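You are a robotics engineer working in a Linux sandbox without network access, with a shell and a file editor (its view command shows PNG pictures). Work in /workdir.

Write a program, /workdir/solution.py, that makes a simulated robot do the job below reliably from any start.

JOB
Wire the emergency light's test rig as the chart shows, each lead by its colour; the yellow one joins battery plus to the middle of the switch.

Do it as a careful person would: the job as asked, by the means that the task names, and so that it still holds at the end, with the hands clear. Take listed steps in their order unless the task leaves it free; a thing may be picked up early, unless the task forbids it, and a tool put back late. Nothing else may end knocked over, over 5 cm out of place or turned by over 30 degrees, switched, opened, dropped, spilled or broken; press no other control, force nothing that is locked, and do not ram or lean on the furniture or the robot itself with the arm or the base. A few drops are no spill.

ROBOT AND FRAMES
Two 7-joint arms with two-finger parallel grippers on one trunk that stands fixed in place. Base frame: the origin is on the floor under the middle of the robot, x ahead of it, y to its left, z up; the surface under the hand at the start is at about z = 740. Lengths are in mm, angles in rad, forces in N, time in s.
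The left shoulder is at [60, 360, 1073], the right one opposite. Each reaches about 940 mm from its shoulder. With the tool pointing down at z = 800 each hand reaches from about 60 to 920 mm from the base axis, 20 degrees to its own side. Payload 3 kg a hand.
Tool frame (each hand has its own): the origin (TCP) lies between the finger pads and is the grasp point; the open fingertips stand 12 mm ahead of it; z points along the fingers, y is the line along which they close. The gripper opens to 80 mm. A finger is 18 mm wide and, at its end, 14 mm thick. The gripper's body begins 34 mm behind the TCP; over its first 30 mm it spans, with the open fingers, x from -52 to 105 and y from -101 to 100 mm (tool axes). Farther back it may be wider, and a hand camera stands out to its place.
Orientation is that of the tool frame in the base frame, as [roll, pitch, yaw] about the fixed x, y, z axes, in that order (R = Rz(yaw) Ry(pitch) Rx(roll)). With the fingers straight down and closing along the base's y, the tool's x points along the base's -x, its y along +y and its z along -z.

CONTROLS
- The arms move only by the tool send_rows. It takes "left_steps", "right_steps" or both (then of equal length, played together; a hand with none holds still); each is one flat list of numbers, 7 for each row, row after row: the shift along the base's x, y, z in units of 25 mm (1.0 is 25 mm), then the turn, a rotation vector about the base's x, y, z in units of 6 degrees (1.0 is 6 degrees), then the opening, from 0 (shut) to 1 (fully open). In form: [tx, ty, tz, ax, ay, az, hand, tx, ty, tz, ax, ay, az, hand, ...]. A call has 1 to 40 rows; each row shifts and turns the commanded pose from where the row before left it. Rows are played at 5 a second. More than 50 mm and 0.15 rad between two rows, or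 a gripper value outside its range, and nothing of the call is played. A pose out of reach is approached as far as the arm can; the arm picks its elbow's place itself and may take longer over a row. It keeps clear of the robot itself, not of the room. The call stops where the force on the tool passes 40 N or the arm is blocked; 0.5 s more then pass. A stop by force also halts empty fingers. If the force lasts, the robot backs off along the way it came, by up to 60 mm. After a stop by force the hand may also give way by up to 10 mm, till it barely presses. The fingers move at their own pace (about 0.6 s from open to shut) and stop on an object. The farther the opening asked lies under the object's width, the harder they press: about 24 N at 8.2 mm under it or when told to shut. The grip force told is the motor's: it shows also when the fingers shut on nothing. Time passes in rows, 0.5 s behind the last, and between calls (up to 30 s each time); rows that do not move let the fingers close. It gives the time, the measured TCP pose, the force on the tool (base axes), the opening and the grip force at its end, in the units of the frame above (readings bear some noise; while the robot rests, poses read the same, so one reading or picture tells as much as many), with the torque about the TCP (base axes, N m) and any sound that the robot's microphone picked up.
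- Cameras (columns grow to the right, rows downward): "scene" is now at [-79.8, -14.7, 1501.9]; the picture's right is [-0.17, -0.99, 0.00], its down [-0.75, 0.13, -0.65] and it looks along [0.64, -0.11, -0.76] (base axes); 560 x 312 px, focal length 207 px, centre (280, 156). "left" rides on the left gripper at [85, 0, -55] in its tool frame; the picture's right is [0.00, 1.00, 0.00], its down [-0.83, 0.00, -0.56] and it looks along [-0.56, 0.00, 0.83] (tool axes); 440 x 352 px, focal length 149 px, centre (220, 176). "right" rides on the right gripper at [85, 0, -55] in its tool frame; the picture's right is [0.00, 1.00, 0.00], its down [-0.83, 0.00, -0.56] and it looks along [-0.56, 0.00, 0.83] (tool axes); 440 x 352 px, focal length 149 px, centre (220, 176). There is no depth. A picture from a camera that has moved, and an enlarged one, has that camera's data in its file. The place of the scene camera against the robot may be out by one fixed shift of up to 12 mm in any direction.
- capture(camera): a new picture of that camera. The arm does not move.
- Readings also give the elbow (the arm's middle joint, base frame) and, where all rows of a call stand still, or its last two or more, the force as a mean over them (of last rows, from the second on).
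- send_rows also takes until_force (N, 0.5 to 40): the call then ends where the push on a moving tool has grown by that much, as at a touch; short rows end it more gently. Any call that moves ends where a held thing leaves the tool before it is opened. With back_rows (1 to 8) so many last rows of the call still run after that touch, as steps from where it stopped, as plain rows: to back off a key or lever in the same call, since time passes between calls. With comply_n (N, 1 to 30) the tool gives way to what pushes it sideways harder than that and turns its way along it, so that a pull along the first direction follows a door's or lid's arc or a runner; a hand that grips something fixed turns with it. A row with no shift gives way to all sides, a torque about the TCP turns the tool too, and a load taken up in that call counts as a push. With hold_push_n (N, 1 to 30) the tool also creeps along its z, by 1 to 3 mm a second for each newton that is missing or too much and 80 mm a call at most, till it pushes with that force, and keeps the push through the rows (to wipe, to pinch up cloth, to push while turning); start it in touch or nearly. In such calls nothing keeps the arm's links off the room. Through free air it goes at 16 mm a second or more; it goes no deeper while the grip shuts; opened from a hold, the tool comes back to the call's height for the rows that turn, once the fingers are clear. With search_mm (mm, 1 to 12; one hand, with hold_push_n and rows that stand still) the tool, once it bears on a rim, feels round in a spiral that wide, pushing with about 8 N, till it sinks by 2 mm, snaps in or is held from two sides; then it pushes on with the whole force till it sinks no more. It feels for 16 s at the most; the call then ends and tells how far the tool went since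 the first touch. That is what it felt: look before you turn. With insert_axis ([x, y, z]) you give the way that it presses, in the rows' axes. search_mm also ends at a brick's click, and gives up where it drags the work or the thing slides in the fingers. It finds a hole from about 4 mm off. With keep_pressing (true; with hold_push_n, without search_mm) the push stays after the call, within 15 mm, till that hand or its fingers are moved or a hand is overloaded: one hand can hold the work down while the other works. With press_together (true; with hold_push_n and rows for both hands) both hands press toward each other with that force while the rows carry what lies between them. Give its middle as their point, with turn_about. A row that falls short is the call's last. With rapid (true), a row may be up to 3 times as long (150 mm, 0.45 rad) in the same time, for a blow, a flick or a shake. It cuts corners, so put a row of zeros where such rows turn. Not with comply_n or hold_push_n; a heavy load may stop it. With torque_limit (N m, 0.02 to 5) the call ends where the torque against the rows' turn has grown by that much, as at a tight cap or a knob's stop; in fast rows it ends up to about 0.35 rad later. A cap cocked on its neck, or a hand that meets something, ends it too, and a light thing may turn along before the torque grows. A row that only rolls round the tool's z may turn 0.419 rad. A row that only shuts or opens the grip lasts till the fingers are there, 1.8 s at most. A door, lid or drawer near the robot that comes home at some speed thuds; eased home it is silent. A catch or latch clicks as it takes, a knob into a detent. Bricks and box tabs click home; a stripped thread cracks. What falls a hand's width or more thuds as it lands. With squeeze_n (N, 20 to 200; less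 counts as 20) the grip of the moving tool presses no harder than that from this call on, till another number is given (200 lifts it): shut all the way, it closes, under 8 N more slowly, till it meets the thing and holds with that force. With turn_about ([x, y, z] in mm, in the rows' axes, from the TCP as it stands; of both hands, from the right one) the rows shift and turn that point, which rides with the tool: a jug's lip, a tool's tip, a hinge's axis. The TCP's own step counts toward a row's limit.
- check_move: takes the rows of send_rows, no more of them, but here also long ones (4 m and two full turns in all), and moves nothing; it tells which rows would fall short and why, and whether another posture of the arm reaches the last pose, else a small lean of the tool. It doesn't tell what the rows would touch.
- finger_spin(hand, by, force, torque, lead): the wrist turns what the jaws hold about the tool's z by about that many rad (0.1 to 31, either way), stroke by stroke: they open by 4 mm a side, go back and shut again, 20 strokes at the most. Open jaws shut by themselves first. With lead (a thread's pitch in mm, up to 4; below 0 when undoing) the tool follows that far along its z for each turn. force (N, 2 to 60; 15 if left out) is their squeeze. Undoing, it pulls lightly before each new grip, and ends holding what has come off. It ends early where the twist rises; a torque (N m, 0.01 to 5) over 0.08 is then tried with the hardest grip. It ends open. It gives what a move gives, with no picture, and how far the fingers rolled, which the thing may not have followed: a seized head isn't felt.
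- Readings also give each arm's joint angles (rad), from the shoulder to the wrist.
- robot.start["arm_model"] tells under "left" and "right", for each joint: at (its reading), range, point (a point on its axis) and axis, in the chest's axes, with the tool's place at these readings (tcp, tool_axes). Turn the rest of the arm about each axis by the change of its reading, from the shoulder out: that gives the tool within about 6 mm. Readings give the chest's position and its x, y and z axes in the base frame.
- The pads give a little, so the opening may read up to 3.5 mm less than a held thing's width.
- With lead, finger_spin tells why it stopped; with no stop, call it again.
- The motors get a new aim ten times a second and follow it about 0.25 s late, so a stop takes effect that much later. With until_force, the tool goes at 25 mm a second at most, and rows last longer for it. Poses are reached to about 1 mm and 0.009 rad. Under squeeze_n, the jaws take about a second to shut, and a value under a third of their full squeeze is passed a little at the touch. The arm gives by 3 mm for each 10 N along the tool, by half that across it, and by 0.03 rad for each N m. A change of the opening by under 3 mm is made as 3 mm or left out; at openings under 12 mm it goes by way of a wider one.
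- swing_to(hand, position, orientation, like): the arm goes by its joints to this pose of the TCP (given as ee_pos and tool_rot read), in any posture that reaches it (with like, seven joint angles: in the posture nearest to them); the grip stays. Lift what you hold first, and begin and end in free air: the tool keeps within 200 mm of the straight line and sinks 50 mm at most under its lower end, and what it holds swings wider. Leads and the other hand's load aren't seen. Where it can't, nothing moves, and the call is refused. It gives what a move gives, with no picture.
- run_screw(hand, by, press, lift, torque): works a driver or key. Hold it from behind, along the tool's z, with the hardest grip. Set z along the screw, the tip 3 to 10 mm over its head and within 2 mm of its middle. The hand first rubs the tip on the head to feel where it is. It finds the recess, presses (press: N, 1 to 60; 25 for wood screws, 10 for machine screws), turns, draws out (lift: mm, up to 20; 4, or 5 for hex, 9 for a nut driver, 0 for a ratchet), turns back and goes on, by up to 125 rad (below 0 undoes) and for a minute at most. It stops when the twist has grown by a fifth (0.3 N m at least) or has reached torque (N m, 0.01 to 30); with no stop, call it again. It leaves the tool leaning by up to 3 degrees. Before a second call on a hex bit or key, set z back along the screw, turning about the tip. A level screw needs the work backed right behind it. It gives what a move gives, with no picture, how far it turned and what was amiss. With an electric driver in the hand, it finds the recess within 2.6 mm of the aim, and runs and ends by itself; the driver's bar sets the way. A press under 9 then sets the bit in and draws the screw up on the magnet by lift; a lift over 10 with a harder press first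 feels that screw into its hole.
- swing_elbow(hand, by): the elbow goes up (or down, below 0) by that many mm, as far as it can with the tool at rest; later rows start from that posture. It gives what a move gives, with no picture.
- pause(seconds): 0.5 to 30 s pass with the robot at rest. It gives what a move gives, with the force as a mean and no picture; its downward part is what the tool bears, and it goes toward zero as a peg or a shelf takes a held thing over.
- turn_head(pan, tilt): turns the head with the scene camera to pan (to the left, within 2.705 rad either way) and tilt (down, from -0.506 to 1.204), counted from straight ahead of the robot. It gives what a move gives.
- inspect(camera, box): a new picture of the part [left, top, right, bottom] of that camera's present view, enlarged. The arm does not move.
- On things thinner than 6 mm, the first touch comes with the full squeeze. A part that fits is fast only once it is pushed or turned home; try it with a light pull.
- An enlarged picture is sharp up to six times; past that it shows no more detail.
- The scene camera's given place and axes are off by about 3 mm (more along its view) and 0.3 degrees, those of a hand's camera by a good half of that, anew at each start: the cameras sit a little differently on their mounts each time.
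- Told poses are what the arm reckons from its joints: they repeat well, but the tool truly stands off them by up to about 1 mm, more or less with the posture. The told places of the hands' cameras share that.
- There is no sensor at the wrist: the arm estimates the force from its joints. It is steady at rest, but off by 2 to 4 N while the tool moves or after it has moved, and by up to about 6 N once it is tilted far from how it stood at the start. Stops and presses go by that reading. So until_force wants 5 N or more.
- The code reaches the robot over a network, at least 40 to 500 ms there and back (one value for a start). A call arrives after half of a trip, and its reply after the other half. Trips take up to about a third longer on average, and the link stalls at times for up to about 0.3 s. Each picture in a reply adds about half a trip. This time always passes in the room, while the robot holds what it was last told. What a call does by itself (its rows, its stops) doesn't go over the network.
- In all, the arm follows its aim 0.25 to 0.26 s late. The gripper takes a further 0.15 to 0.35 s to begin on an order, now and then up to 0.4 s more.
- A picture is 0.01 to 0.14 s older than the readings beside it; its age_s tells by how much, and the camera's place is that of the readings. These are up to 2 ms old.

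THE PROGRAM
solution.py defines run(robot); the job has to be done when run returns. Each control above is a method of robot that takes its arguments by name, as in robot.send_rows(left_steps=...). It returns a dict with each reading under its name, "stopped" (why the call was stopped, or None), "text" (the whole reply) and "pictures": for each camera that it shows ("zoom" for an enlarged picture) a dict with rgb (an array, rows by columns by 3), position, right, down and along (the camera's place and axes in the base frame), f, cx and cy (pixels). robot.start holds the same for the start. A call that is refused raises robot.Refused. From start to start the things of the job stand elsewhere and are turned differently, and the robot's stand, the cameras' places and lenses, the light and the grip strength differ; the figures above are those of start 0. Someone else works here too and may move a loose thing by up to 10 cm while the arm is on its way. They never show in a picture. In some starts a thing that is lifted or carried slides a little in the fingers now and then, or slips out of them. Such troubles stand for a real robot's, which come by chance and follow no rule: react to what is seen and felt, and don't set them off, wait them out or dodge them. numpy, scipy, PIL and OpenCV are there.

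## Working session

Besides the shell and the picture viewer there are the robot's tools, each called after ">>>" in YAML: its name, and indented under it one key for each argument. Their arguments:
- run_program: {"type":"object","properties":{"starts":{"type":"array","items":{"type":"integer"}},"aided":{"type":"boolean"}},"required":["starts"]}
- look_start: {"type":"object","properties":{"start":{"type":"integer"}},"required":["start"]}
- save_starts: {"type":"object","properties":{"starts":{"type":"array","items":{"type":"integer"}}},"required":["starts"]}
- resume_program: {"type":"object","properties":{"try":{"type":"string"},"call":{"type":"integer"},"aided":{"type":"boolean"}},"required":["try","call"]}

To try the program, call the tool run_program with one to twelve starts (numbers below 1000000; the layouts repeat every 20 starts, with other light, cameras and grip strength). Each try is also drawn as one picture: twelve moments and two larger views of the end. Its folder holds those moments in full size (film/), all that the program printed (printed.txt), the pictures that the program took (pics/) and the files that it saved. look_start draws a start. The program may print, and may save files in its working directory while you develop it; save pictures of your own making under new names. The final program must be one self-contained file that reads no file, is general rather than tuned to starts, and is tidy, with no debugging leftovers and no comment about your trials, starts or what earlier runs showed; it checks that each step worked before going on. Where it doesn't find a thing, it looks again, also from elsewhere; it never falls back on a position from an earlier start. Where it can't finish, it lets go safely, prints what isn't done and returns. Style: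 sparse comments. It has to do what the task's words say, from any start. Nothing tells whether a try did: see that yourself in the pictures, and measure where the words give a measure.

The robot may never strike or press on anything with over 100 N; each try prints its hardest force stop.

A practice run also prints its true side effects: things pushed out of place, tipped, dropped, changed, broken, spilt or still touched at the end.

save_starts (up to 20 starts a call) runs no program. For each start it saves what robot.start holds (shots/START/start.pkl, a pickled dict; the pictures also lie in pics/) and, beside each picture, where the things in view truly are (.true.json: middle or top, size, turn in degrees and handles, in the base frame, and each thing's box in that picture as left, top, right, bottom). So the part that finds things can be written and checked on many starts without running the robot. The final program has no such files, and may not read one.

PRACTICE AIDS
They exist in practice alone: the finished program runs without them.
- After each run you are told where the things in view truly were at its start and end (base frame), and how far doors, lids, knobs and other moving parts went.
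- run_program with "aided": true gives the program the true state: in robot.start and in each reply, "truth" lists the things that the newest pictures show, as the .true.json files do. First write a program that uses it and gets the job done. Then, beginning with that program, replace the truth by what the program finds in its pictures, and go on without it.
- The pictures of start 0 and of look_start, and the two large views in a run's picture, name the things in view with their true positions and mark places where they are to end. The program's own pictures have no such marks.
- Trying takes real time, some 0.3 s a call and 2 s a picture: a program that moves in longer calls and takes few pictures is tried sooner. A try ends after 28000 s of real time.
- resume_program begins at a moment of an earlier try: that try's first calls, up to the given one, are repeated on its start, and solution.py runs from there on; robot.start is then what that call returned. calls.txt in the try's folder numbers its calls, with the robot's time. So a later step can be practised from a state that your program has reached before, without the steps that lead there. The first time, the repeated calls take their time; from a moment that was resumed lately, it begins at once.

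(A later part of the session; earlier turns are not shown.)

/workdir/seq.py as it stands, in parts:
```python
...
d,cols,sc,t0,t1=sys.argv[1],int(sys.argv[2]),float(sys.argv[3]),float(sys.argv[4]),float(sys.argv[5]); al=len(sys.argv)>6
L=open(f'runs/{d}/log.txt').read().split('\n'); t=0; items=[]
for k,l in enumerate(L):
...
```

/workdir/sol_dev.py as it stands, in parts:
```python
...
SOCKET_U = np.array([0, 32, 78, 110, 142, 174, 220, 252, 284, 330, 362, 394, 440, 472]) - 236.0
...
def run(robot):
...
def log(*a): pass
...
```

```bash
cd /workdir && python - <<'EOF'
s=open('seq.py').read()
s=s.replace("t=0; items=[]","t=0; items=[]; L=[l for l in L if not l.startswith(('gaps','options','pairing'))]")
open('seq.py','w').write(s)
EOF
rm pics/m.png; python - <<'EOF'
import cv2,numpy as np
def g(r,n):
    im=cv2.imread(f'/workdir/runs/{r}/s{n:03d}.jpg'); im=im[:,:im.shape[1]//2] if im.shape[1]>600 else im
    im=cv2.resize(im,(330,264),interpolation=cv2.INTER_AREA); cv2.putText(im,f'{r[-2:]} s{n}',(3,13),0,.45,(0,255,255),1); return im
rows=[[('013_start33',n) for n in (25,27,28,29,30)],[('013_start49',n) for n in (5,7,8,9,10)]]
cv2.imwrite('/workdir/pics/m.png',np.vstack([np.hstack([g(*x) for x in r]) for r in rows]))
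EOF
grep -h "felt False" runs/013_*/log.txt | wc -l; grep -h -B1 "felt False" runs/013_*/log.txt | grep -c snap;  grep -h "felt False" runs/013_*/log.txt | awk 'NR%8==0' | cut -c1-120
```

```text
162
157
felt False [-62.57  17.47] -0.5 [27.66  8.7 ] 10.6 [-13.7  -0.1   0.2]
felt False [-126.56   14.49] 0.3 [23.86  9.  ] 10.6 [-19.1   1.2   5.1]
felt False [-157.36   18.16] -0.7 [28.22  7.5 ] 10.7 [-14.8   0.7   2.2]
felt False [-93.36  16.97] -2.6 [27.82  8.5 ] 10.9 [-6.5  2.2 -2.4]
felt False [-157.9    18.09] -0.7 [27.71  8.2 ] 10.9 [-14.5   0.7   2. ]
felt False [-15.69  25.58] -1.1 [34.59  8.2 ] 10.6 [-11.3   3.5   2.5]
felt False [49.05 15.92] 0.2 [27.1  8. ] 10.6 [-9.2  2.9  4.8]
felt False [-16.06  21.57] -0.6 [31.53  8.  ] 10.9 [-13.5   1.3   1.8]
felt False [-94.06  19.  ] 0.1 [27.81  8.6 ] 10.6 [-19.6   2.4   5.8]
felt False [-203.76   18.45] -0.2 [27.94  7.5 ] 10.5 [-17.3   4.5   6.7]
felt False [48.46 17.9 ] -1.2 [28.33  8.1 ] 11.1 [-12.2  -1.6   0.6]
felt False [94.96 19.2 ] -0.5 [28.67  8.8 ] 10.9 [-16.2   5.6   1.5]
felt False [-62.36  19.04] -0.5 [28.32  7.9 ] 10.9 [-13.   -1.8   1.9]
felt False [-204.37   22.46] -0.1 [31.58  8.5 ] 10.5 [-17.6  -0.1   5.3]
felt False [-158.19   18.07] -0.6 [28.45  8.3 ] 10.7 [-13.8   2.1   1.4]
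felt False [94.01 18.92] 0.0 [28.09  8.5 ] 10.7 [-17.1  -2.5   4. ]
felt False [-236.41   16.94] -0.7 [27.35  8.2 ] 10.7 [-10.4   1.4   1.8]
felt False [-157.99   17.14] 0.0 [27.64  8.5 ] 10.6 [-15.5   3.1   6.8]
felt False [-15.79  16.94] -0.1 [27.64  8.5 ] 10.6 [-11.8   1.1   4. ]
felt False [-93.99  20.74] 0.0 [28.94  7.3 ] 10.6 [-19.3   3.    6.3]
```

View /workdir/pics/m.png

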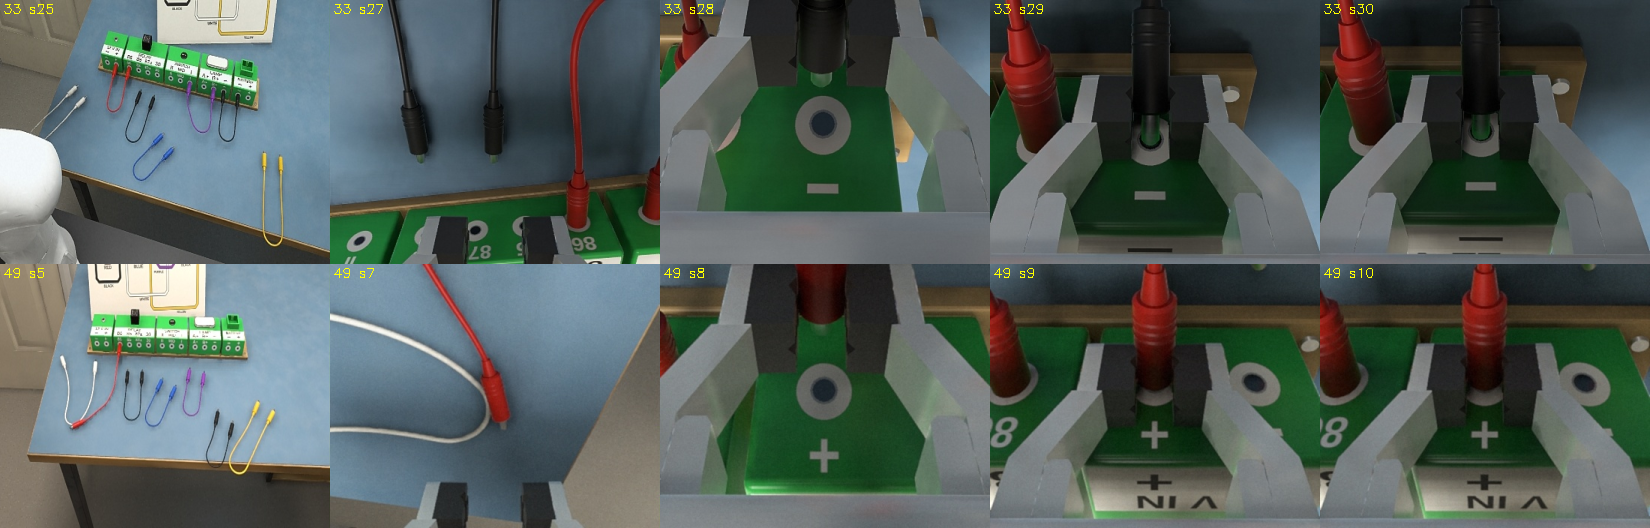

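```bash
cd /workdir && cat > multi.py <<'EOF'
import sys,subprocess,cv2,numpy as np
# usage: multi.py cols scale run:t0:t1 ...
cols,sc=sys.argv[1:3]; rows=[]
for a in sys.argv[3:]:
    r,t0,t1,*more=a.split(':'); subprocess.run(['python','seq.py',r,cols,sc,t0,t1]+more,check=True)
    im=cv2.imread('pics/m.png'); cv2.putText(im,r[-3:].strip('t'),(3,32),0,.6,(0,0,255),2); rows.append(im)
w=max(r.shape[1] for r in rows)
cv2.imwrite('pics/m.png',np.vstack([np.pad(r,((0,0),(0,w-r.shape[1]),(0,0))) for r in rows]))
EOF
python multi.py 5 0.8 013_start34:140:295 013_start35:60:170 013_start37:260:380 013_start43:200:335 013_start49:150:300
```

```text
(no output)
```

View /workdir/pics/m.png

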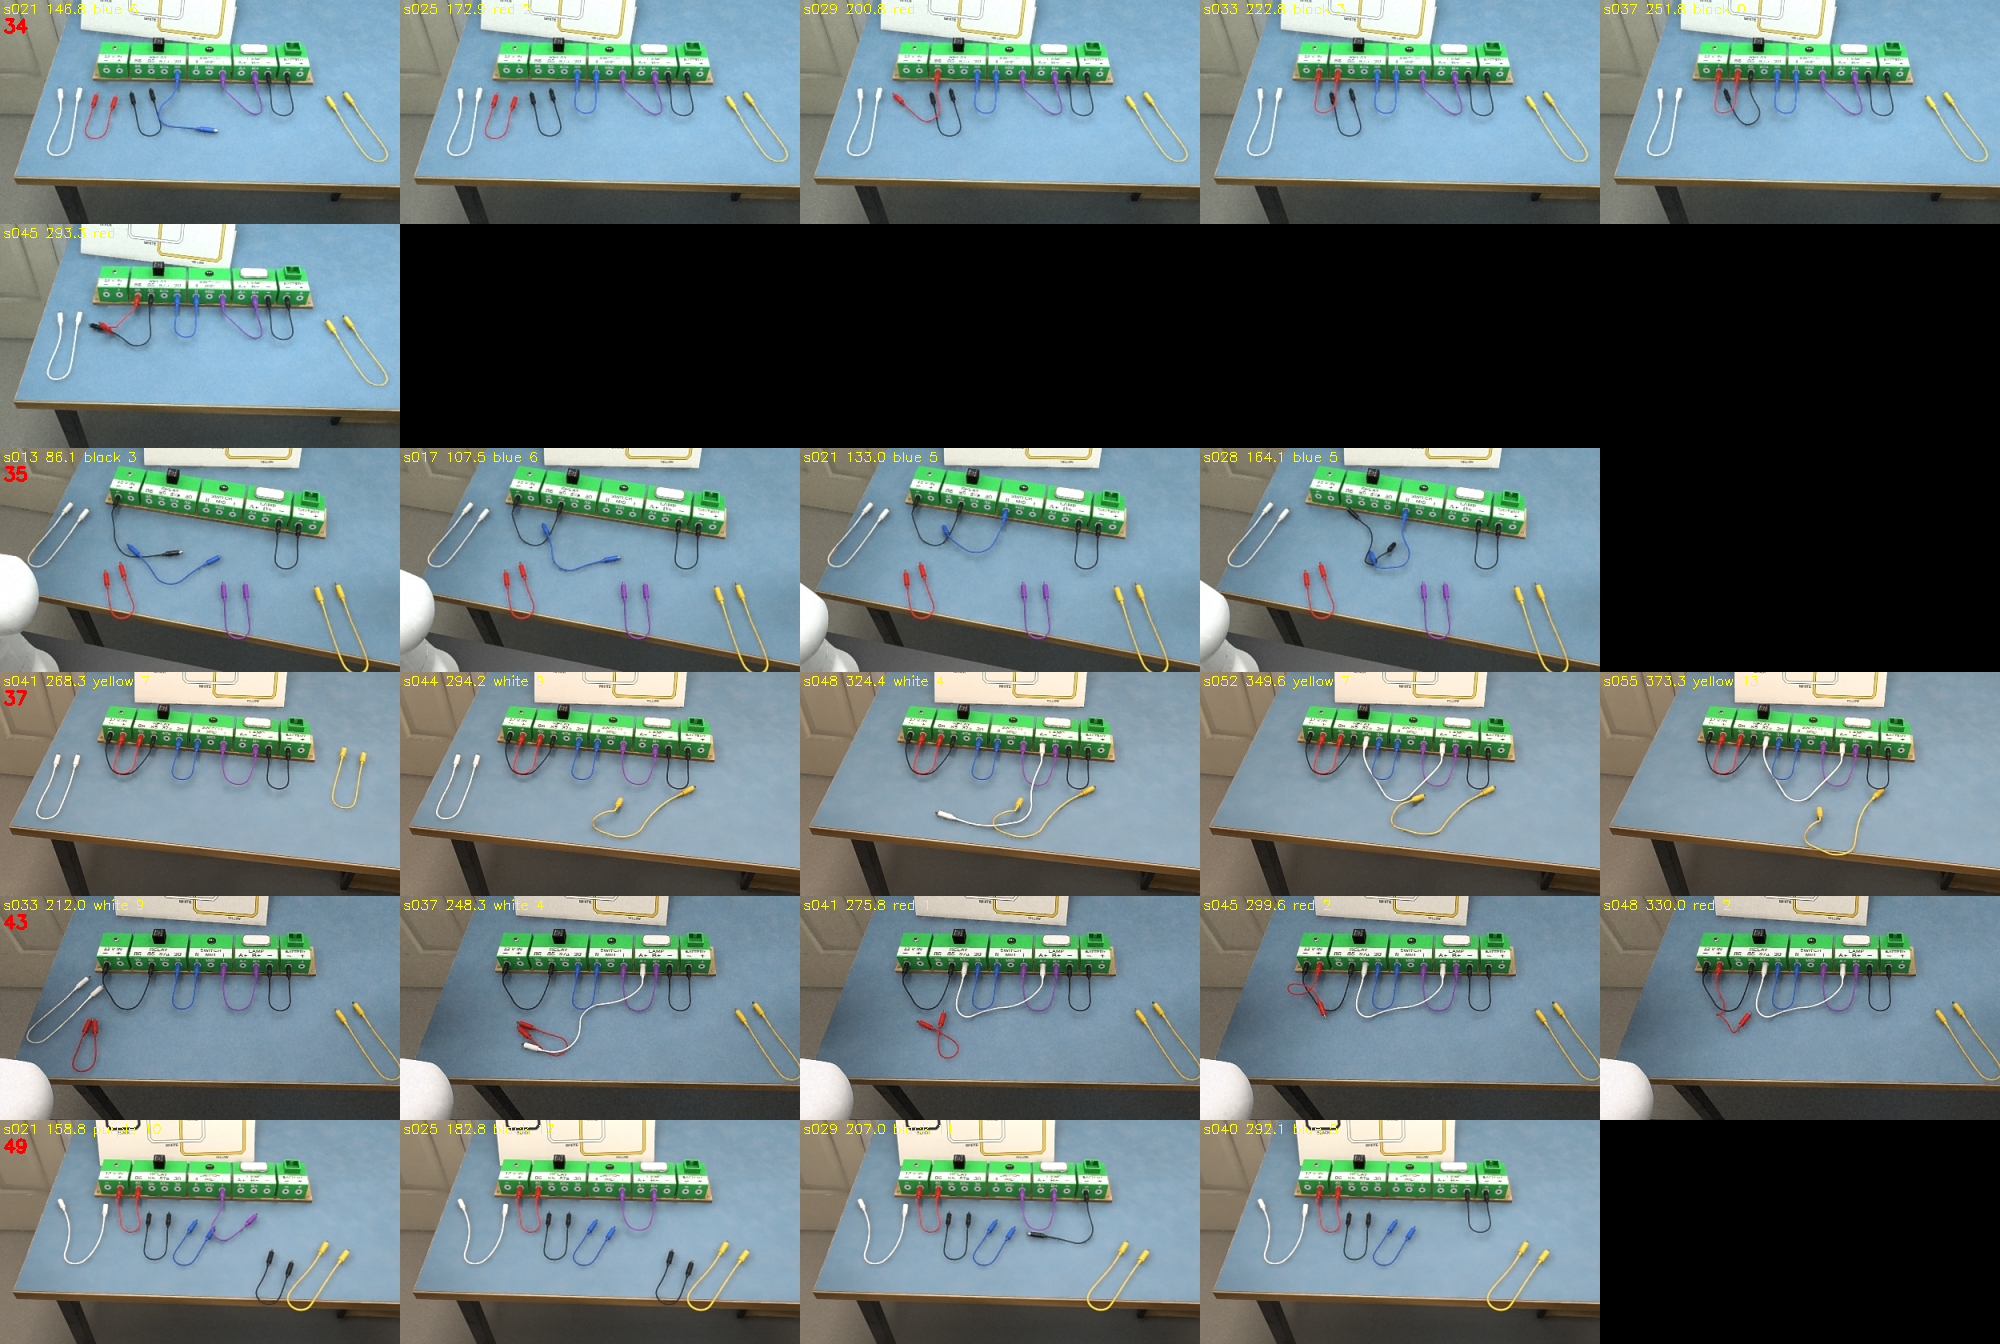

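```bash
cd /workdir && grep -A16 "== 207.0" runs/013_start49/log.txt | cut -c1-150; python seq.py 013_start49 5 0.9 207 207 all; ls runs/013_start49/film
```

```text
== 207.0 black 11 [ 84.03 120.63] yaw 1.4
  pic s030
  pic s031
plug [ 82.95 117.52] 743.19 yaw 1.4 pitch 0.0 misfit 0.04
grasp right [571.19 -61.35 756.2 ] 1.4 rev False direct True cost 39.18 op 24.0 entry 0
down [571.  -61.3 756.2] [ 0.  -1.2  0.3] 23.8
shut [571.1 -61.2 756.2] [ 0.  -1.6  0.2] 10.6
draw back
  pic s032
ring [158.16  -2.07] 158.0
   * 226.0 None stopped in row 4 (right hand): the force on the tool passed its limit at 43 N (the readings are from after the 
felt False [157.31  39.64] -3.3 [23.86 10.2 ] 10.4 [-8.2  1.3  3.1]
  pic s033
felt True [155.91  40.94] -3.0 [23.86 10.2 ] 10.6 [-8.6  2.9  3.2]
  pic s034
   * 265.4 pop stopped in row 5 (right hand): it sank and bears again, or is held from two sides; the commanded pose is now t 
felt True [150.91  23.34] 5.7 [23.86 10.2 ] 10.6 [-3.6  2.4  0.6]
00_0s.png
01_37s.png
02_87s.png
03_132s.png
04_189s.png
05_282s.png
06_390s.png
07_539s.png
08_739s.png
09_864s.png
10_1011s.png
11_1135s.png
```

View /workdir/pics/m.png

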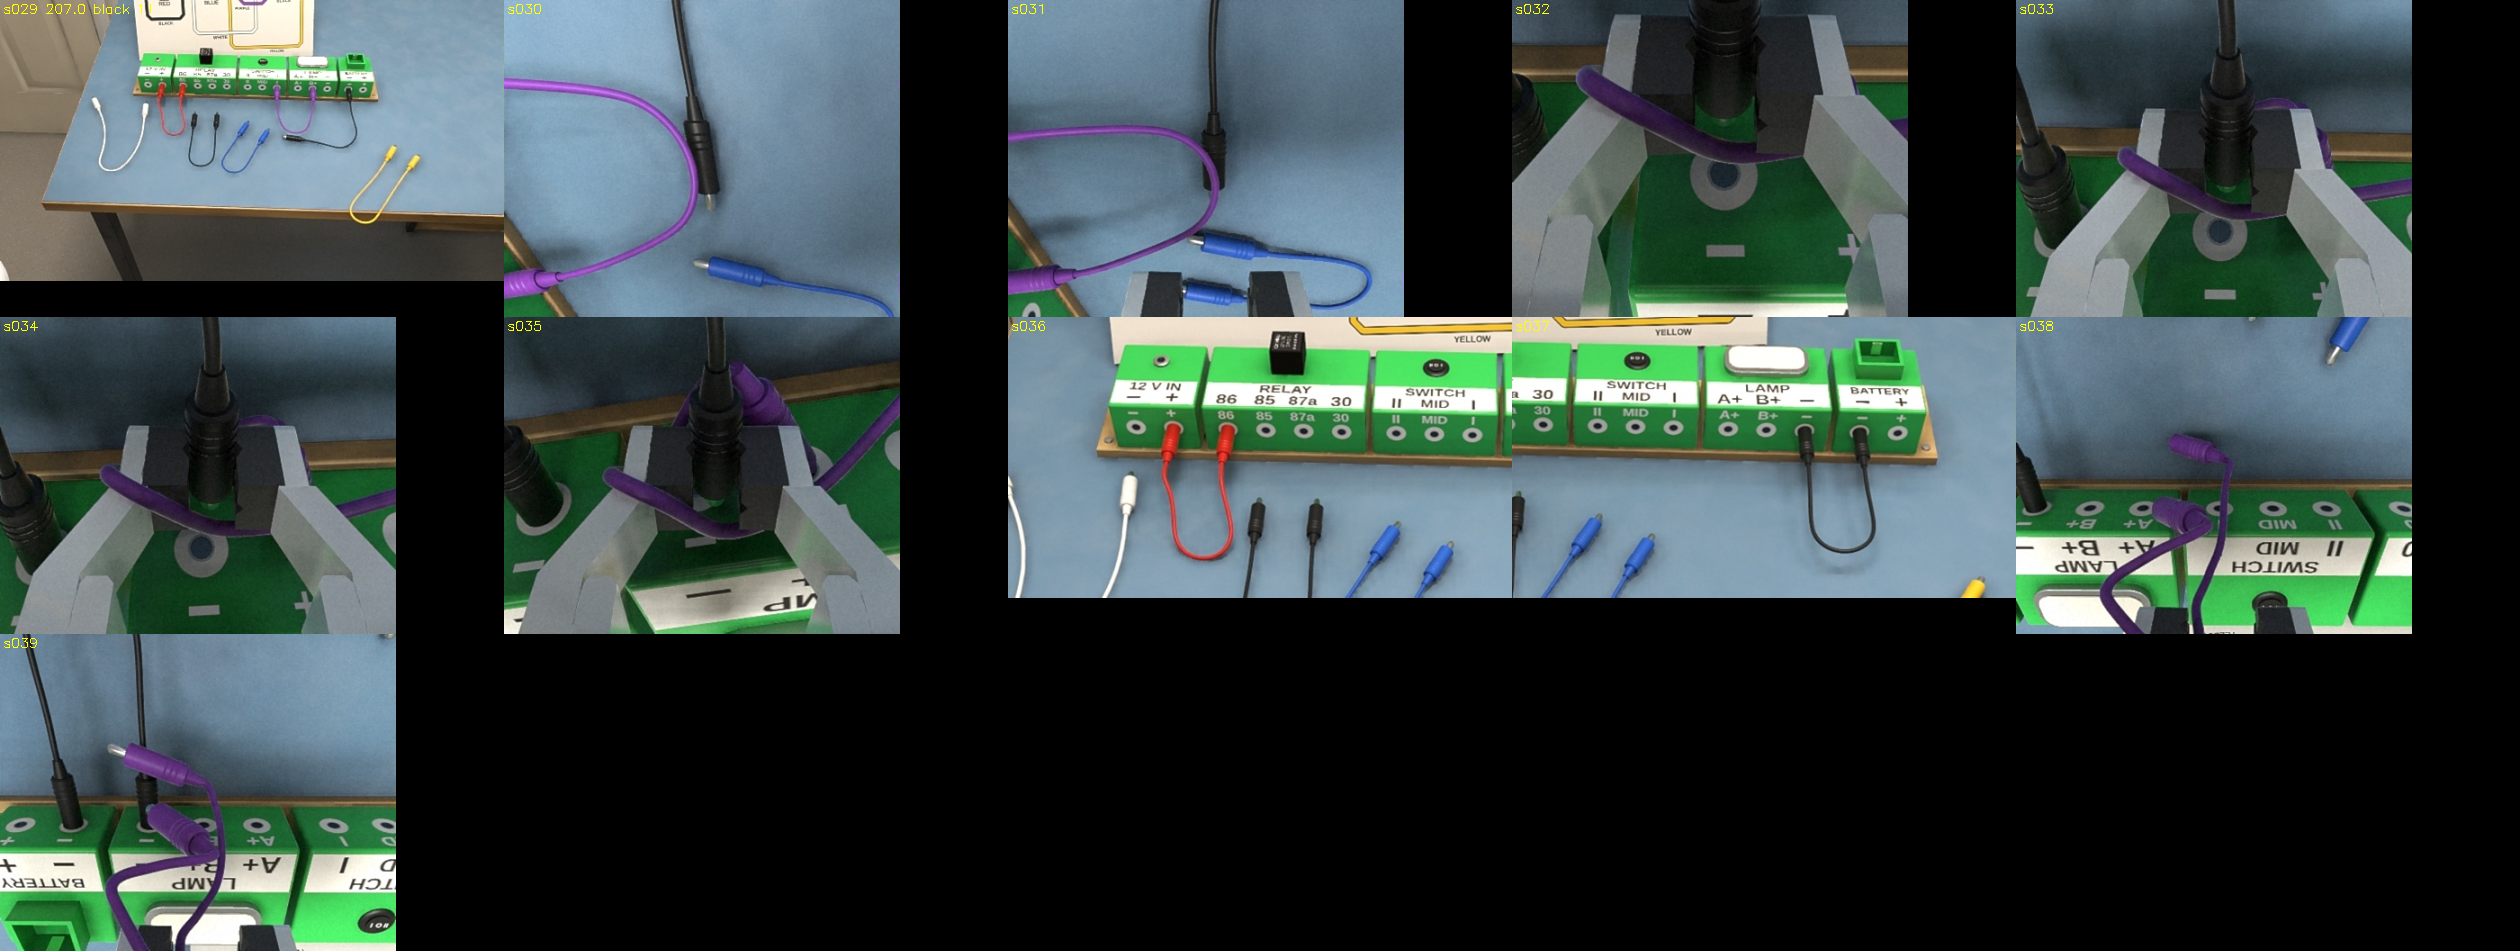

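```bash
cd /workdir && cat > t15.py <<'EOF'
import glob,re,numpy as np
from sol_dev import SOCKET_U
import matplotlib
rows=[]
for d in sorted(glob.glob('runs/01[013]_*')):
    L=[l for l in open(d+'/log.txt').read().split('\n') if l.startswith('==')]
    E=[(l.split()[2],int(l.split()[3]),[float(v) for v in re.findall(r'-?\d+\.?\d*',l.split('[')[1])]) for l in L]
    seen=set()
    for a,b in zip(E,E[1:]):
        key=(a[0],a[1]>10)
        if key in seen: continue
        seen.add(key)
        if a[0]==b[0] and a[1]!=b[1] and a[0] not in('white','yellow') and abs(a[1]-b[1])<4:
            m=1 if b[1]>a[1] else -1   # trailing side positive
            su=SOCKET_U[a[1]]
            rows.append((d[-2:],a[0][:3],a[1],m*(a[2][0]-su),a[2][1],-m*a[2][2],m*(b[2][0]-su),b[2][1],-m*b[2][2]))
rows.sort(key=lambda r:(round(r[3]/40),r[4]))
print(len(rows))
for r in rows[::2]: print('%s %s %2d  from %4.0f %4.0f %5.2f -> trailing %4.0f %4.0f %5.2f'%r)
EOF
sed -i '/matplotlib/d' t15.py; python t15.py
```

```text
112
38 red  1  from  -35  117  0.42 -> trailing  111  186  2.07
34 bla  3  from   -4   52  0.26 -> trailing   56   54  0.36
26 bla 11  from   10   62  0.27 -> trailing   66   66  0.58
43 pur  8  from    6   64  0.38 -> trailing  108  192  2.08
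36 bla 11  from   15   67 -0.25 -> trailing   58   51  0.31
37 blu  5  from   13   78 -0.34 -> trailing   58   52  0.36
44 blu  5  from    5   87 -0.65 -> trailing   45   41  0.10
43 blu  5  from   10   93 -0.29 -> trailing   63   61  0.50
21 red  2  from    7  115 -0.04 -> trailing   72   88  0.90
38 pur  8  from   16  124  0.04 -> trailing   75  107  1.14
48 blu  5  from   18  125 -0.07 -> trailing   76  102  1.05
37 bla 11  from   16  133  0.22 -> trailing   76  130  1.37
34 bla 12  from    0  159  0.38 -> trailing   66  158  1.68
34 blu  5  from   18  169  0.09 -> trailing   71  156  1.68
35 red  2  from   15  193  0.50 -> trailing   64  198  2.14
25 bla 12  from    1  208 -0.90 -> trailing   90  125  1.32
49 bla 12  from    7  213 -0.35 -> trailing  120  121  1.40
37 pur  8  from   28   51 -0.03 -> trailing   72   49  0.40
30 bla 11  from   31   53 -0.06 -> trailing   74   49  0.45
29 red  2  from   57   55 -0.07 -> trailing  102   48  0.45
27 pur  8  from   40   63  0.34 -> trailing   83   76  0.70
29 pur  8  from   25   63  0.20 -> trailing   72   69  0.64
36 blu  5  from   32   64  0.41 -> trailing   76   80  0.77
28 bla 11  from   22   70  0.52 -> trailing   72   88  0.89
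34 red  2  from   53   78 -0.12 -> trailing   92   67  0.73
22 bla 11  from   22   82  0.27 -> trailing   72   88  0.88
22 pur  8  from   37   85  0.05 -> trailing   81   80  0.81
26 red  2  from   29   96  0.48 -> trailing   76  109  1.14
49 blu  5  from   41   98  0.43 -> trailing   83  110  1.15
28 bla  0  from   51   98 -0.09 -> trailing   92   86  0.84
48 bla  0  from   52   99 -0.09 -> trailing   92   87  0.83
43 bla 11  from   56  122  0.23 -> trailing   98  121  1.31
38 blu  5  from   24  124  0.40 -> trailing   74  129  1.37
27 blu  5  from   54  127 -0.37 -> trailing   88   96  0.99
44 pur  8  from   37  142 -0.47 -> trailing   78   97  1.03
24 red  2  from   28  143 -0.19 -> trailing   79  112  1.20
36 pur 10  from   26  146  0.28 -> trailing   75  144  1.52
26 blu  5  from   48  147  0.11 -> trailing   91  137  1.47
24 bla 11  from   49  148  0.05 -> trailing   93  133  1.43
37 red  2  from   58  156 -0.25 -> trailing  100  141  1.54
23 red  2  from   57  158 -0.04 -> trailing   93  136  1.47
28 red  2  from   41  168  0.12 -> trailing   75  151  1.55
48 red  2  from   38  172  0.14 -> trailing   75  156  1.38
27 bla 12  from   54  191 -0.33 -> trailing   97  145  1.56
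21 pur  8  from   73   77 -0.47 -> trailing   99   52  0.67
26 bla  0  from   92   86 -0.05 -> trailing  113  119  1.20
43 bla  0  from   69   98  0.49 -> trailing  108  111  1.23
27 bla  0  from   86  155 -0.23 -> trailing  113  136  1.40
30 bla  0  from  122   52  0.05 -> trailing  127  154  1.60
25 pur  8  from  118   62 -0.17 -> trailing  124  165  1.66
21 bla  0  from  106   66 -0.19 -> trailing  116  119  1.21
49 bla  0  from  108   77 -0.01 -> trailing  118  131  1.35
31 bla  0  from  116   83  0.32 -> trailing  123  135  1.42
32 bla  0  from  122  131 -0.59 -> trailing  149   94  0.93
24 bla  0  from  115  163 -0.06 -> trailing  135  153  1.66
25 bla  0  from  151   55 -0.06 -> trailing  137  130  1.42
```

```bash
cd /workdir; ls; cat build.sh; wc -l src/*.py; cat src/a_base.py src/b_rig.py
```

```text
build.sh
dev.py
devlog.py
exp.py
exp2.py
lib0.py
mont.py
multi.py
pics
rep.py
runs
seq.py
shots
sol_dev.py
solution.py
solution_v011.py
src
src_v011
start0
t1.py
t10.py
t11.py
t12.py
t13.py
t14.py
t15.py
t2.py
t3.py
t4.py
t5.py
t6.py
t7.py
t8.py
t9.py
cd /workdir; cat src/[a-e]_*.py devlog.py > solution.py; cat src/[a-e]_*.py > sol_dev.py; printf '\ndef log(*a): pass\ndef show(*a): pass\ndef keep(*a): pass\ndef log_reply(*a): pass\n' >> sol_dev.py; python -m pyflakes solution.py 2>/dev/null; python -c "import sol_dev"
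  231 src/a_base.py
   92 src/b_rig.py
  194 src/c_plugs.py
  120 src/d_grasp.py
  459 src/e_job.py
 1096 total
"""Wire the emergency light's test rig. Lengths are in mm, angles in rad."""
import itertools
from dataclasses import dataclass, replace

import cv2
import numpy as np
from scipy import ndimage
from scipy.optimize import least_squares
from scipy.sparse import csr_matrix
from scipy.sparse.csgraph import dijkstra
from scipy.spatial.transform import Rotation

TABLE = 740.0
UP = np.array([0.0, 0.0, 1.0])
HANDS = ("left", "right")
SIDE = {"left": 1, "right": -1}

# The rig: sockets from left to right, measured from the middle of its face.
SOCKET_U = np.array([0, 32, 78, 110, 142, 174, 220, 252, 284, 330, 362, 394, 440, 472]) - 236.0
SOCKET_Z = TABLE + 36
BLOCKS_HALF, BOARD_RIM = 258.0, 12.0


class Trouble(Exception):
    """A step did not work."""


def unit(v):
    return v / np.linalg.norm(v, axis=-1, keepdims=True)


def wrap(angle):
    return (angle + np.pi) % (2 * np.pi) - np.pi


def heading(yaw, pitch=0.0):
    return np.array([np.cos(yaw) * np.cos(pitch), np.sin(yaw) * np.cos(pitch), np.sin(pitch)])


def across(yaw):
    return heading(yaw + np.pi / 2)


def level(place, z):
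    return np.array([place[0], place[1], z])


def apart(a, b):
    return np.linalg.norm((np.asarray(a) - b)[..., :2], axis=-1)


def disc(radius):
    return cv2.getStructuringElement(cv2.MORPH_ELLIPSE, (2 * int(radius) + 1,) * 2)


def fingers_down(yaw):
    """Tool orientation whose camera looks toward this yaw."""
    return np.column_stack([-heading(yaw), across(yaw), -UP])


class View:
    """A picture with its camera."""

    def __init__(self, picture, shift=0.0):
        self.rgb = np.ascontiguousarray(picture["rgb"])
        self.eye = np.array(picture["position"], float) + shift
        self.axes = np.array([picture[k] for k in ("right", "down", "along")], float)
        self.f = float(picture["f"])
        self.centre = np.array([picture["cx"], picture["cy"]], float) - 0.5
        self.size = np.array(self.rgb.shape[1::-1])

    def project(self, points):
        local = (np.asarray(points) - self.eye) @ self.axes.T
        return self.centre + self.f * local[..., :2] / np.maximum(local[..., 2:], 1e-3)

    def ray(self, pixels):
        flat = (np.asarray(pixels, float) - self.centre) / self.f
        return flat @ self.axes[:2] + self.axes[2]

    def on_level(self, pixels, z):
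        rays = self.ray(pixels)
        return self.eye + rays * ((z - self.eye[2]) / np.minimum(rays[..., 2:], -1e-3))

    def sees(self, points, margin=0):
        pixels = self.project(points)
        return np.all((pixels >= margin) & (pixels <= self.size - 1 - margin), axis=-1)

    def sample(self, points, image=None):
        """The picture's values at a 2D array of places."""
        pixels = self.project(points).astype(np.float32)
        image = self.rgb if image is None else image
        return cv2.remap(image, pixels[..., 0], pixels[..., 1], cv2.INTER_LINEAR)


def crossing(views, places):
    """The point nearest to the rays from these views through these places."""
    rays = [unit(place - view.eye) for view, place in zip(views, places)]
    flats = [np.eye(3) - np.outer(ray, ray) for ray in rays]
    return np.linalg.solve(sum(flats), sum(flat @ view.eye for flat, view in zip(flats, views)))


def lattice(origin, down, right, rows, columns):
    return origin + np.asarray(rows)[:, None, None] * down + np.asarray(columns)[None, :, None] * right


def peaks(score, spacing, least):
    """Rows and columns of the local maxima, best first, to a fraction of a cell."""
    found = np.argwhere((score == ndimage.maximum_filter(score, spacing)) & (score > least))
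    found = found[np.all((found > 0) & (found < np.array(score.shape) - 1), axis=1)]
    result = []
    for r, c in sorted(found, key=lambda rc: -score[tuple(rc)]):
        result.append((r + vertex(*score[r - 1:r + 2, c]), c + vertex(*score[r, c - 1:c + 2])))
    return np.array(result).reshape(-1, 2)


def vertex(before, top, after):
    return 0.5 * (before - after) / min(before - 2 * top + after, -1e-9)


class Body:
    """The robot's arms and cameras."""

    def __init__(self, robot):
        self.robot = robot
        self.state = robot.start
        self.heard = ""
        self.opening = {hand: 80.0 for hand in HANDS}
        self.lens = {name: View(p) for name, p in robot.start["pictures"].items()}
        self.shift = {name: np.zeros(3) for name in self.lens}
        self.mount = {}
        for hand in HANDS:
            turn = self.turn(hand)
            self.mount[hand] = ((self.lens[hand].eye - self.place(hand)) @ turn, self.lens[hand].axes @ turn)

    def ask(self, control, **arguments):
        reply = getattr(self.robot, control)(**arguments)
        self.heard += str(reply.get("heard") or "")
        log_reply(control, reply)
        return reply

    def place(self, hand):
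        return np.array(self.state[hand + "_ee_pos"], float)

    def turn(self, hand):
        return Rotation.from_euler("xyz", self.state[hand + "_tool_rot"]).as_matrix()

    def yaw(self, hand):
        """The tool's yaw, counted within the range of this wrist."""
        forward, middle = -self.turn(hand)[:, 0], -0.6 * SIDE[hand]
        return middle + wrap(np.arctan2(forward[1], forward[0]) - middle)

    def width(self, hand):
        return self.state[hand + "_opening"]

    def force(self, hand):
        return np.array(self.state[hand + "_force"], float)

    def rows(self, hand, path, speed):
        """Rows through the (place, yaw) points of a path, fingers down, at about this speed in mm/s."""
        place, yaw, rows = self.place(hand), self.yaw(hand), []
        lean = Rotation.from_matrix(fingers_down(yaw) @ self.turn(hand).T).as_rotvec()
        for goal, goal_yaw in path:
            spin = np.zeros(3) if goal_yaw is None else lean + (goal_yaw - yaw) * UP
            count = int(np.ceil(max(np.linalg.norm(goal - place) / (speed / 5), np.linalg.norm(spin) / 0.14, 1)))
            rows += [[*(goal - place) / count / 25, *np.degrees(spin) / count / 6, self.opening[hand] / 80]] * count
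            place = goal
            if goal_yaw is not None:
                yaw, lean = goal_yaw, np.zeros(3)
        return rows

    def play(self, rows, **options):
        count = max(len(r) for r in rows.values())
        rows = {hand: r + [[0] * 6 + r[-1][6:]] * (count - len(r)) for hand, r in rows.items()}
        for first in range(0, count, 40):
            steps = {hand + "_steps": np.ravel(r[first:first + 40]).astype(float).tolist() for hand, r in rows.items()}
            self.state = self.ask("send_rows", **steps, **options)
            if self.state["stopped"]:
                break
        return self.state

    def follow(self, hand, path, speed=200.0, **options):
        return self.play({hand: self.rows(hand, path, speed)}, **options)

    def go(self, hand, place, yaw=None, speed=200.0, **options):
        return self.follow(hand, [(place, yaw)], speed, **options)

    def grip(self, hand, opening):
        self.opening[hand] = opening
        return self.play({hand: [[0] * 6 + [opening / 80]]})

    def look(self, camera, at=None, zoom=1.0):
        """A picture, enlarged about the place `at` if one is given."""
        lens, shift = self.lens[camera], self.shift[camera]
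        if camera in HANDS:
            turn = self.turn(camera)
            lens.eye = self.place(camera) + turn @ self.mount[camera][0]
            lens.axes = self.mount[camera][1] @ turn.T
            shift = turn @ shift
        if at is None:
            return View(self.ask("capture", camera=camera)["pictures"][camera], shift)
        size = lens.size / zoom
        corner = np.clip(lens.project(at) - size / 2, 0, lens.size - size)
        box = [float(v) for v in (*corner, *(corner + size))]
        return View(self.ask("inspect", camera=camera, box=box)["pictures"]["zoom"], shift)

    def take_posture(self, hand, joints):
        try:
            self.state = self.ask("swing_to", hand=hand, position=list(self.state[hand + "_ee_pos"]),
                                  orientation=list(self.state[hand + "_tool_rot"]), like=list(joints))
        except self.robot.Refused:
            pass

    def turn_head(self, pan, tilt):
        self.state = self.ask("turn_head", pan=pan, tilt=tilt)
        self.lens["scene"] = View(self.ask("capture", camera="scene")["pictures"]["scene"])

    def centre_camera(self, hand):
        """Find the hand camera's sideways offset from the mirror symmetry of the fingers."""
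        self.shift[hand] = np.zeros(3)
        self.shift[hand][1] = -mirror_line(self.look(hand, self.place(hand), 3.5), self.place(hand))


def mirror_line(view, middle, cell=0.2):
    patch = view.sample(lattice(middle, view.axes[1], view.axes[0], np.arange(-12, 12, cell), np.arange(-38, 38.01, cell)))
    edges = cv2.Sobel(cv2.GaussianBlur(np.log(patch.astype(np.float32).mean(axis=2) + 8), (0, 0), 2), -1, 1, 0)
    margin = int(10 / cell)
    score = cv2.matchTemplate(edges, -edges[:, margin:-margin][:, ::-1].copy(), cv2.TM_CCORR_NORMED)[0]
    best = 1 + np.argmax(score[1:-1])
    return (best + vertex(*score[best - 1:best + 2]) - margin) * cell / 2


@dataclass
class Rig:
    """The middle of the row of sockets, and the yaw in which plugs go in."""
    middle: np.ndarray
    yaw: float

    def point(self, u, v, z=None):
        """The place u to the right of the middle and v in front of the face."""
        u, v = np.broadcast_arrays(u, v)
        place = self.middle - u[..., None] * across(self.yaw) - v[..., None] * heading(self.yaw)
        if z is not None:
            place[..., 2] = z
        return place

    def local(self, points):
        offset = np.asarray(points) - self.middle
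        return -offset @ across(self.yaw), -offset @ heading(self.yaw)

    def socket(self, index):
        return self.point(SOCKET_U[index], 0.0)


def greenness(rgb):
    rgb = rgb.astype(np.float32)
    return (rgb[..., 1] - np.maximum(rgb[..., 0], rgb[..., 2])) / (rgb[..., 1] + 20)


def rough_rig(view):
    """The rig's pose to a few cm, from its green blocks."""
    grid = lattice(np.array([0, 0, SOCKET_Z + 12]), heading(0), across(0),
                   np.arange(250, 1150, 4.0), np.arange(-750, 750, 4.0))
    green = greenness(view.sample(grid)) > 0.3
    labels, count = ndimage.label(ndimage.binary_dilation(green, iterations=6))
    if count:
        areas = ndimage.sum(green, labels, range(1, count + 1))
        points = grid[green & (labels == 1 + np.argmax(areas))][:, :2]
        long_way = np.linalg.eigh(np.cov(points.T))[1][:, 1] if len(points) > 300 else None
        if long_way is not None:
            yaw = np.arctan(-long_way[0] / long_way[1])
            left = np.percentile(points @ across(yaw)[:2], [1, 99])
            front = np.percentile(points @ heading(yaw)[:2], 2) + 28
            if abs(np.ptp(left) - 505) < 70:
                return Rig(front * heading(yaw) + left.mean() * across(yaw) + SOCKET_Z * UP, yaw)
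    return None


def find_rings(view, rig, u_range, half_height, cell=0.5):
    """Pixels of the sockets' rings on the rig's face."""
    radius = np.hypot(*np.mgrid[-11:11.01:cell, -11:11.01:cell])
    template = cv2.GaussianBlur(((radius > 3.5) & (radius < 8)).astype(np.float32), (0, 0), 0.6 / cell)
    right = -across(rig.yaw)
    rows, columns = np.arange(-half_height - 11, half_height + 11, cell), np.arange(u_range[0] - 11, u_range[1] + 11, cell)
    red = view.sample(lattice(rig.middle, UP, right, rows, columns))[..., 0].astype(np.float32)
    score = cv2.matchTemplate(red, template, cv2.TM_CCOEFF_NORMED)
    found = peaks(score, int(12 / cell), 0.62) * cell
    places = rig.middle + (found[:, :1] - half_height) * UP + (found[:, 1:] + u_range[0]) * right
    return view.project(places[view.sees(places, 8)])


def fit_rig(views, guess, slack):
    """The rig's pose from its sockets' rings, or None."""
    rings = [(view, pixel) for view in views for pixel in find_rings(view, guess, (-236 - slack, 236 + slack), slack)]
    if len(rings) < 5:
        return None
    spots = np.array([view.on_level(pixel, SOCKET_Z) for view, pixel in rings])
    best = (0, None, None)
    for a, b in itertools.permutations(spots, 2):
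        gap = a - b
        yaw = np.arctan2(-gap[0], gap[1])
        if np.linalg.norm(gap) < 90 or abs(wrap(yaw - guess.yaw)) > 0.2:
            continue
        u, v = Rig(a, yaw).local(spots)
        for own in SOCKET_U[np.abs(SOCKET_U - guess.local(a)[0]) < slack]:
            miss = np.hypot((u + own)[:, None] - SOCKET_U, v[:, None])
            merit = np.sum(np.maximum(0, 1 - (miss.min(1) / 6) ** 2))
            if merit > best[0]:
                best = (merit, Rig(a + own * across(yaw), yaw), miss)
    merit, rig, miss = best
    if merit < 4.5:
        return None
    matches = [(*ring, row.argmin()) for ring, row in zip(rings, miss) if row.min() < 6]

    def errors(x):
        trial = Rig(x[:3], x[3])
        seen = [(view.project(trial.socket(k)) - pixel) * np.linalg.norm(view.eye - trial.socket(k)) / view.f
                for view, pixel, k in matches]
        return np.append(np.ravel(seen), 0.1 * (x[2] - SOCKET_Z))

    x = least_squares(errors, [*rig.middle, rig.yaw], loss="soft_l1", f_scale=0.3).x
    return Rig(x[:3], x[3])
```

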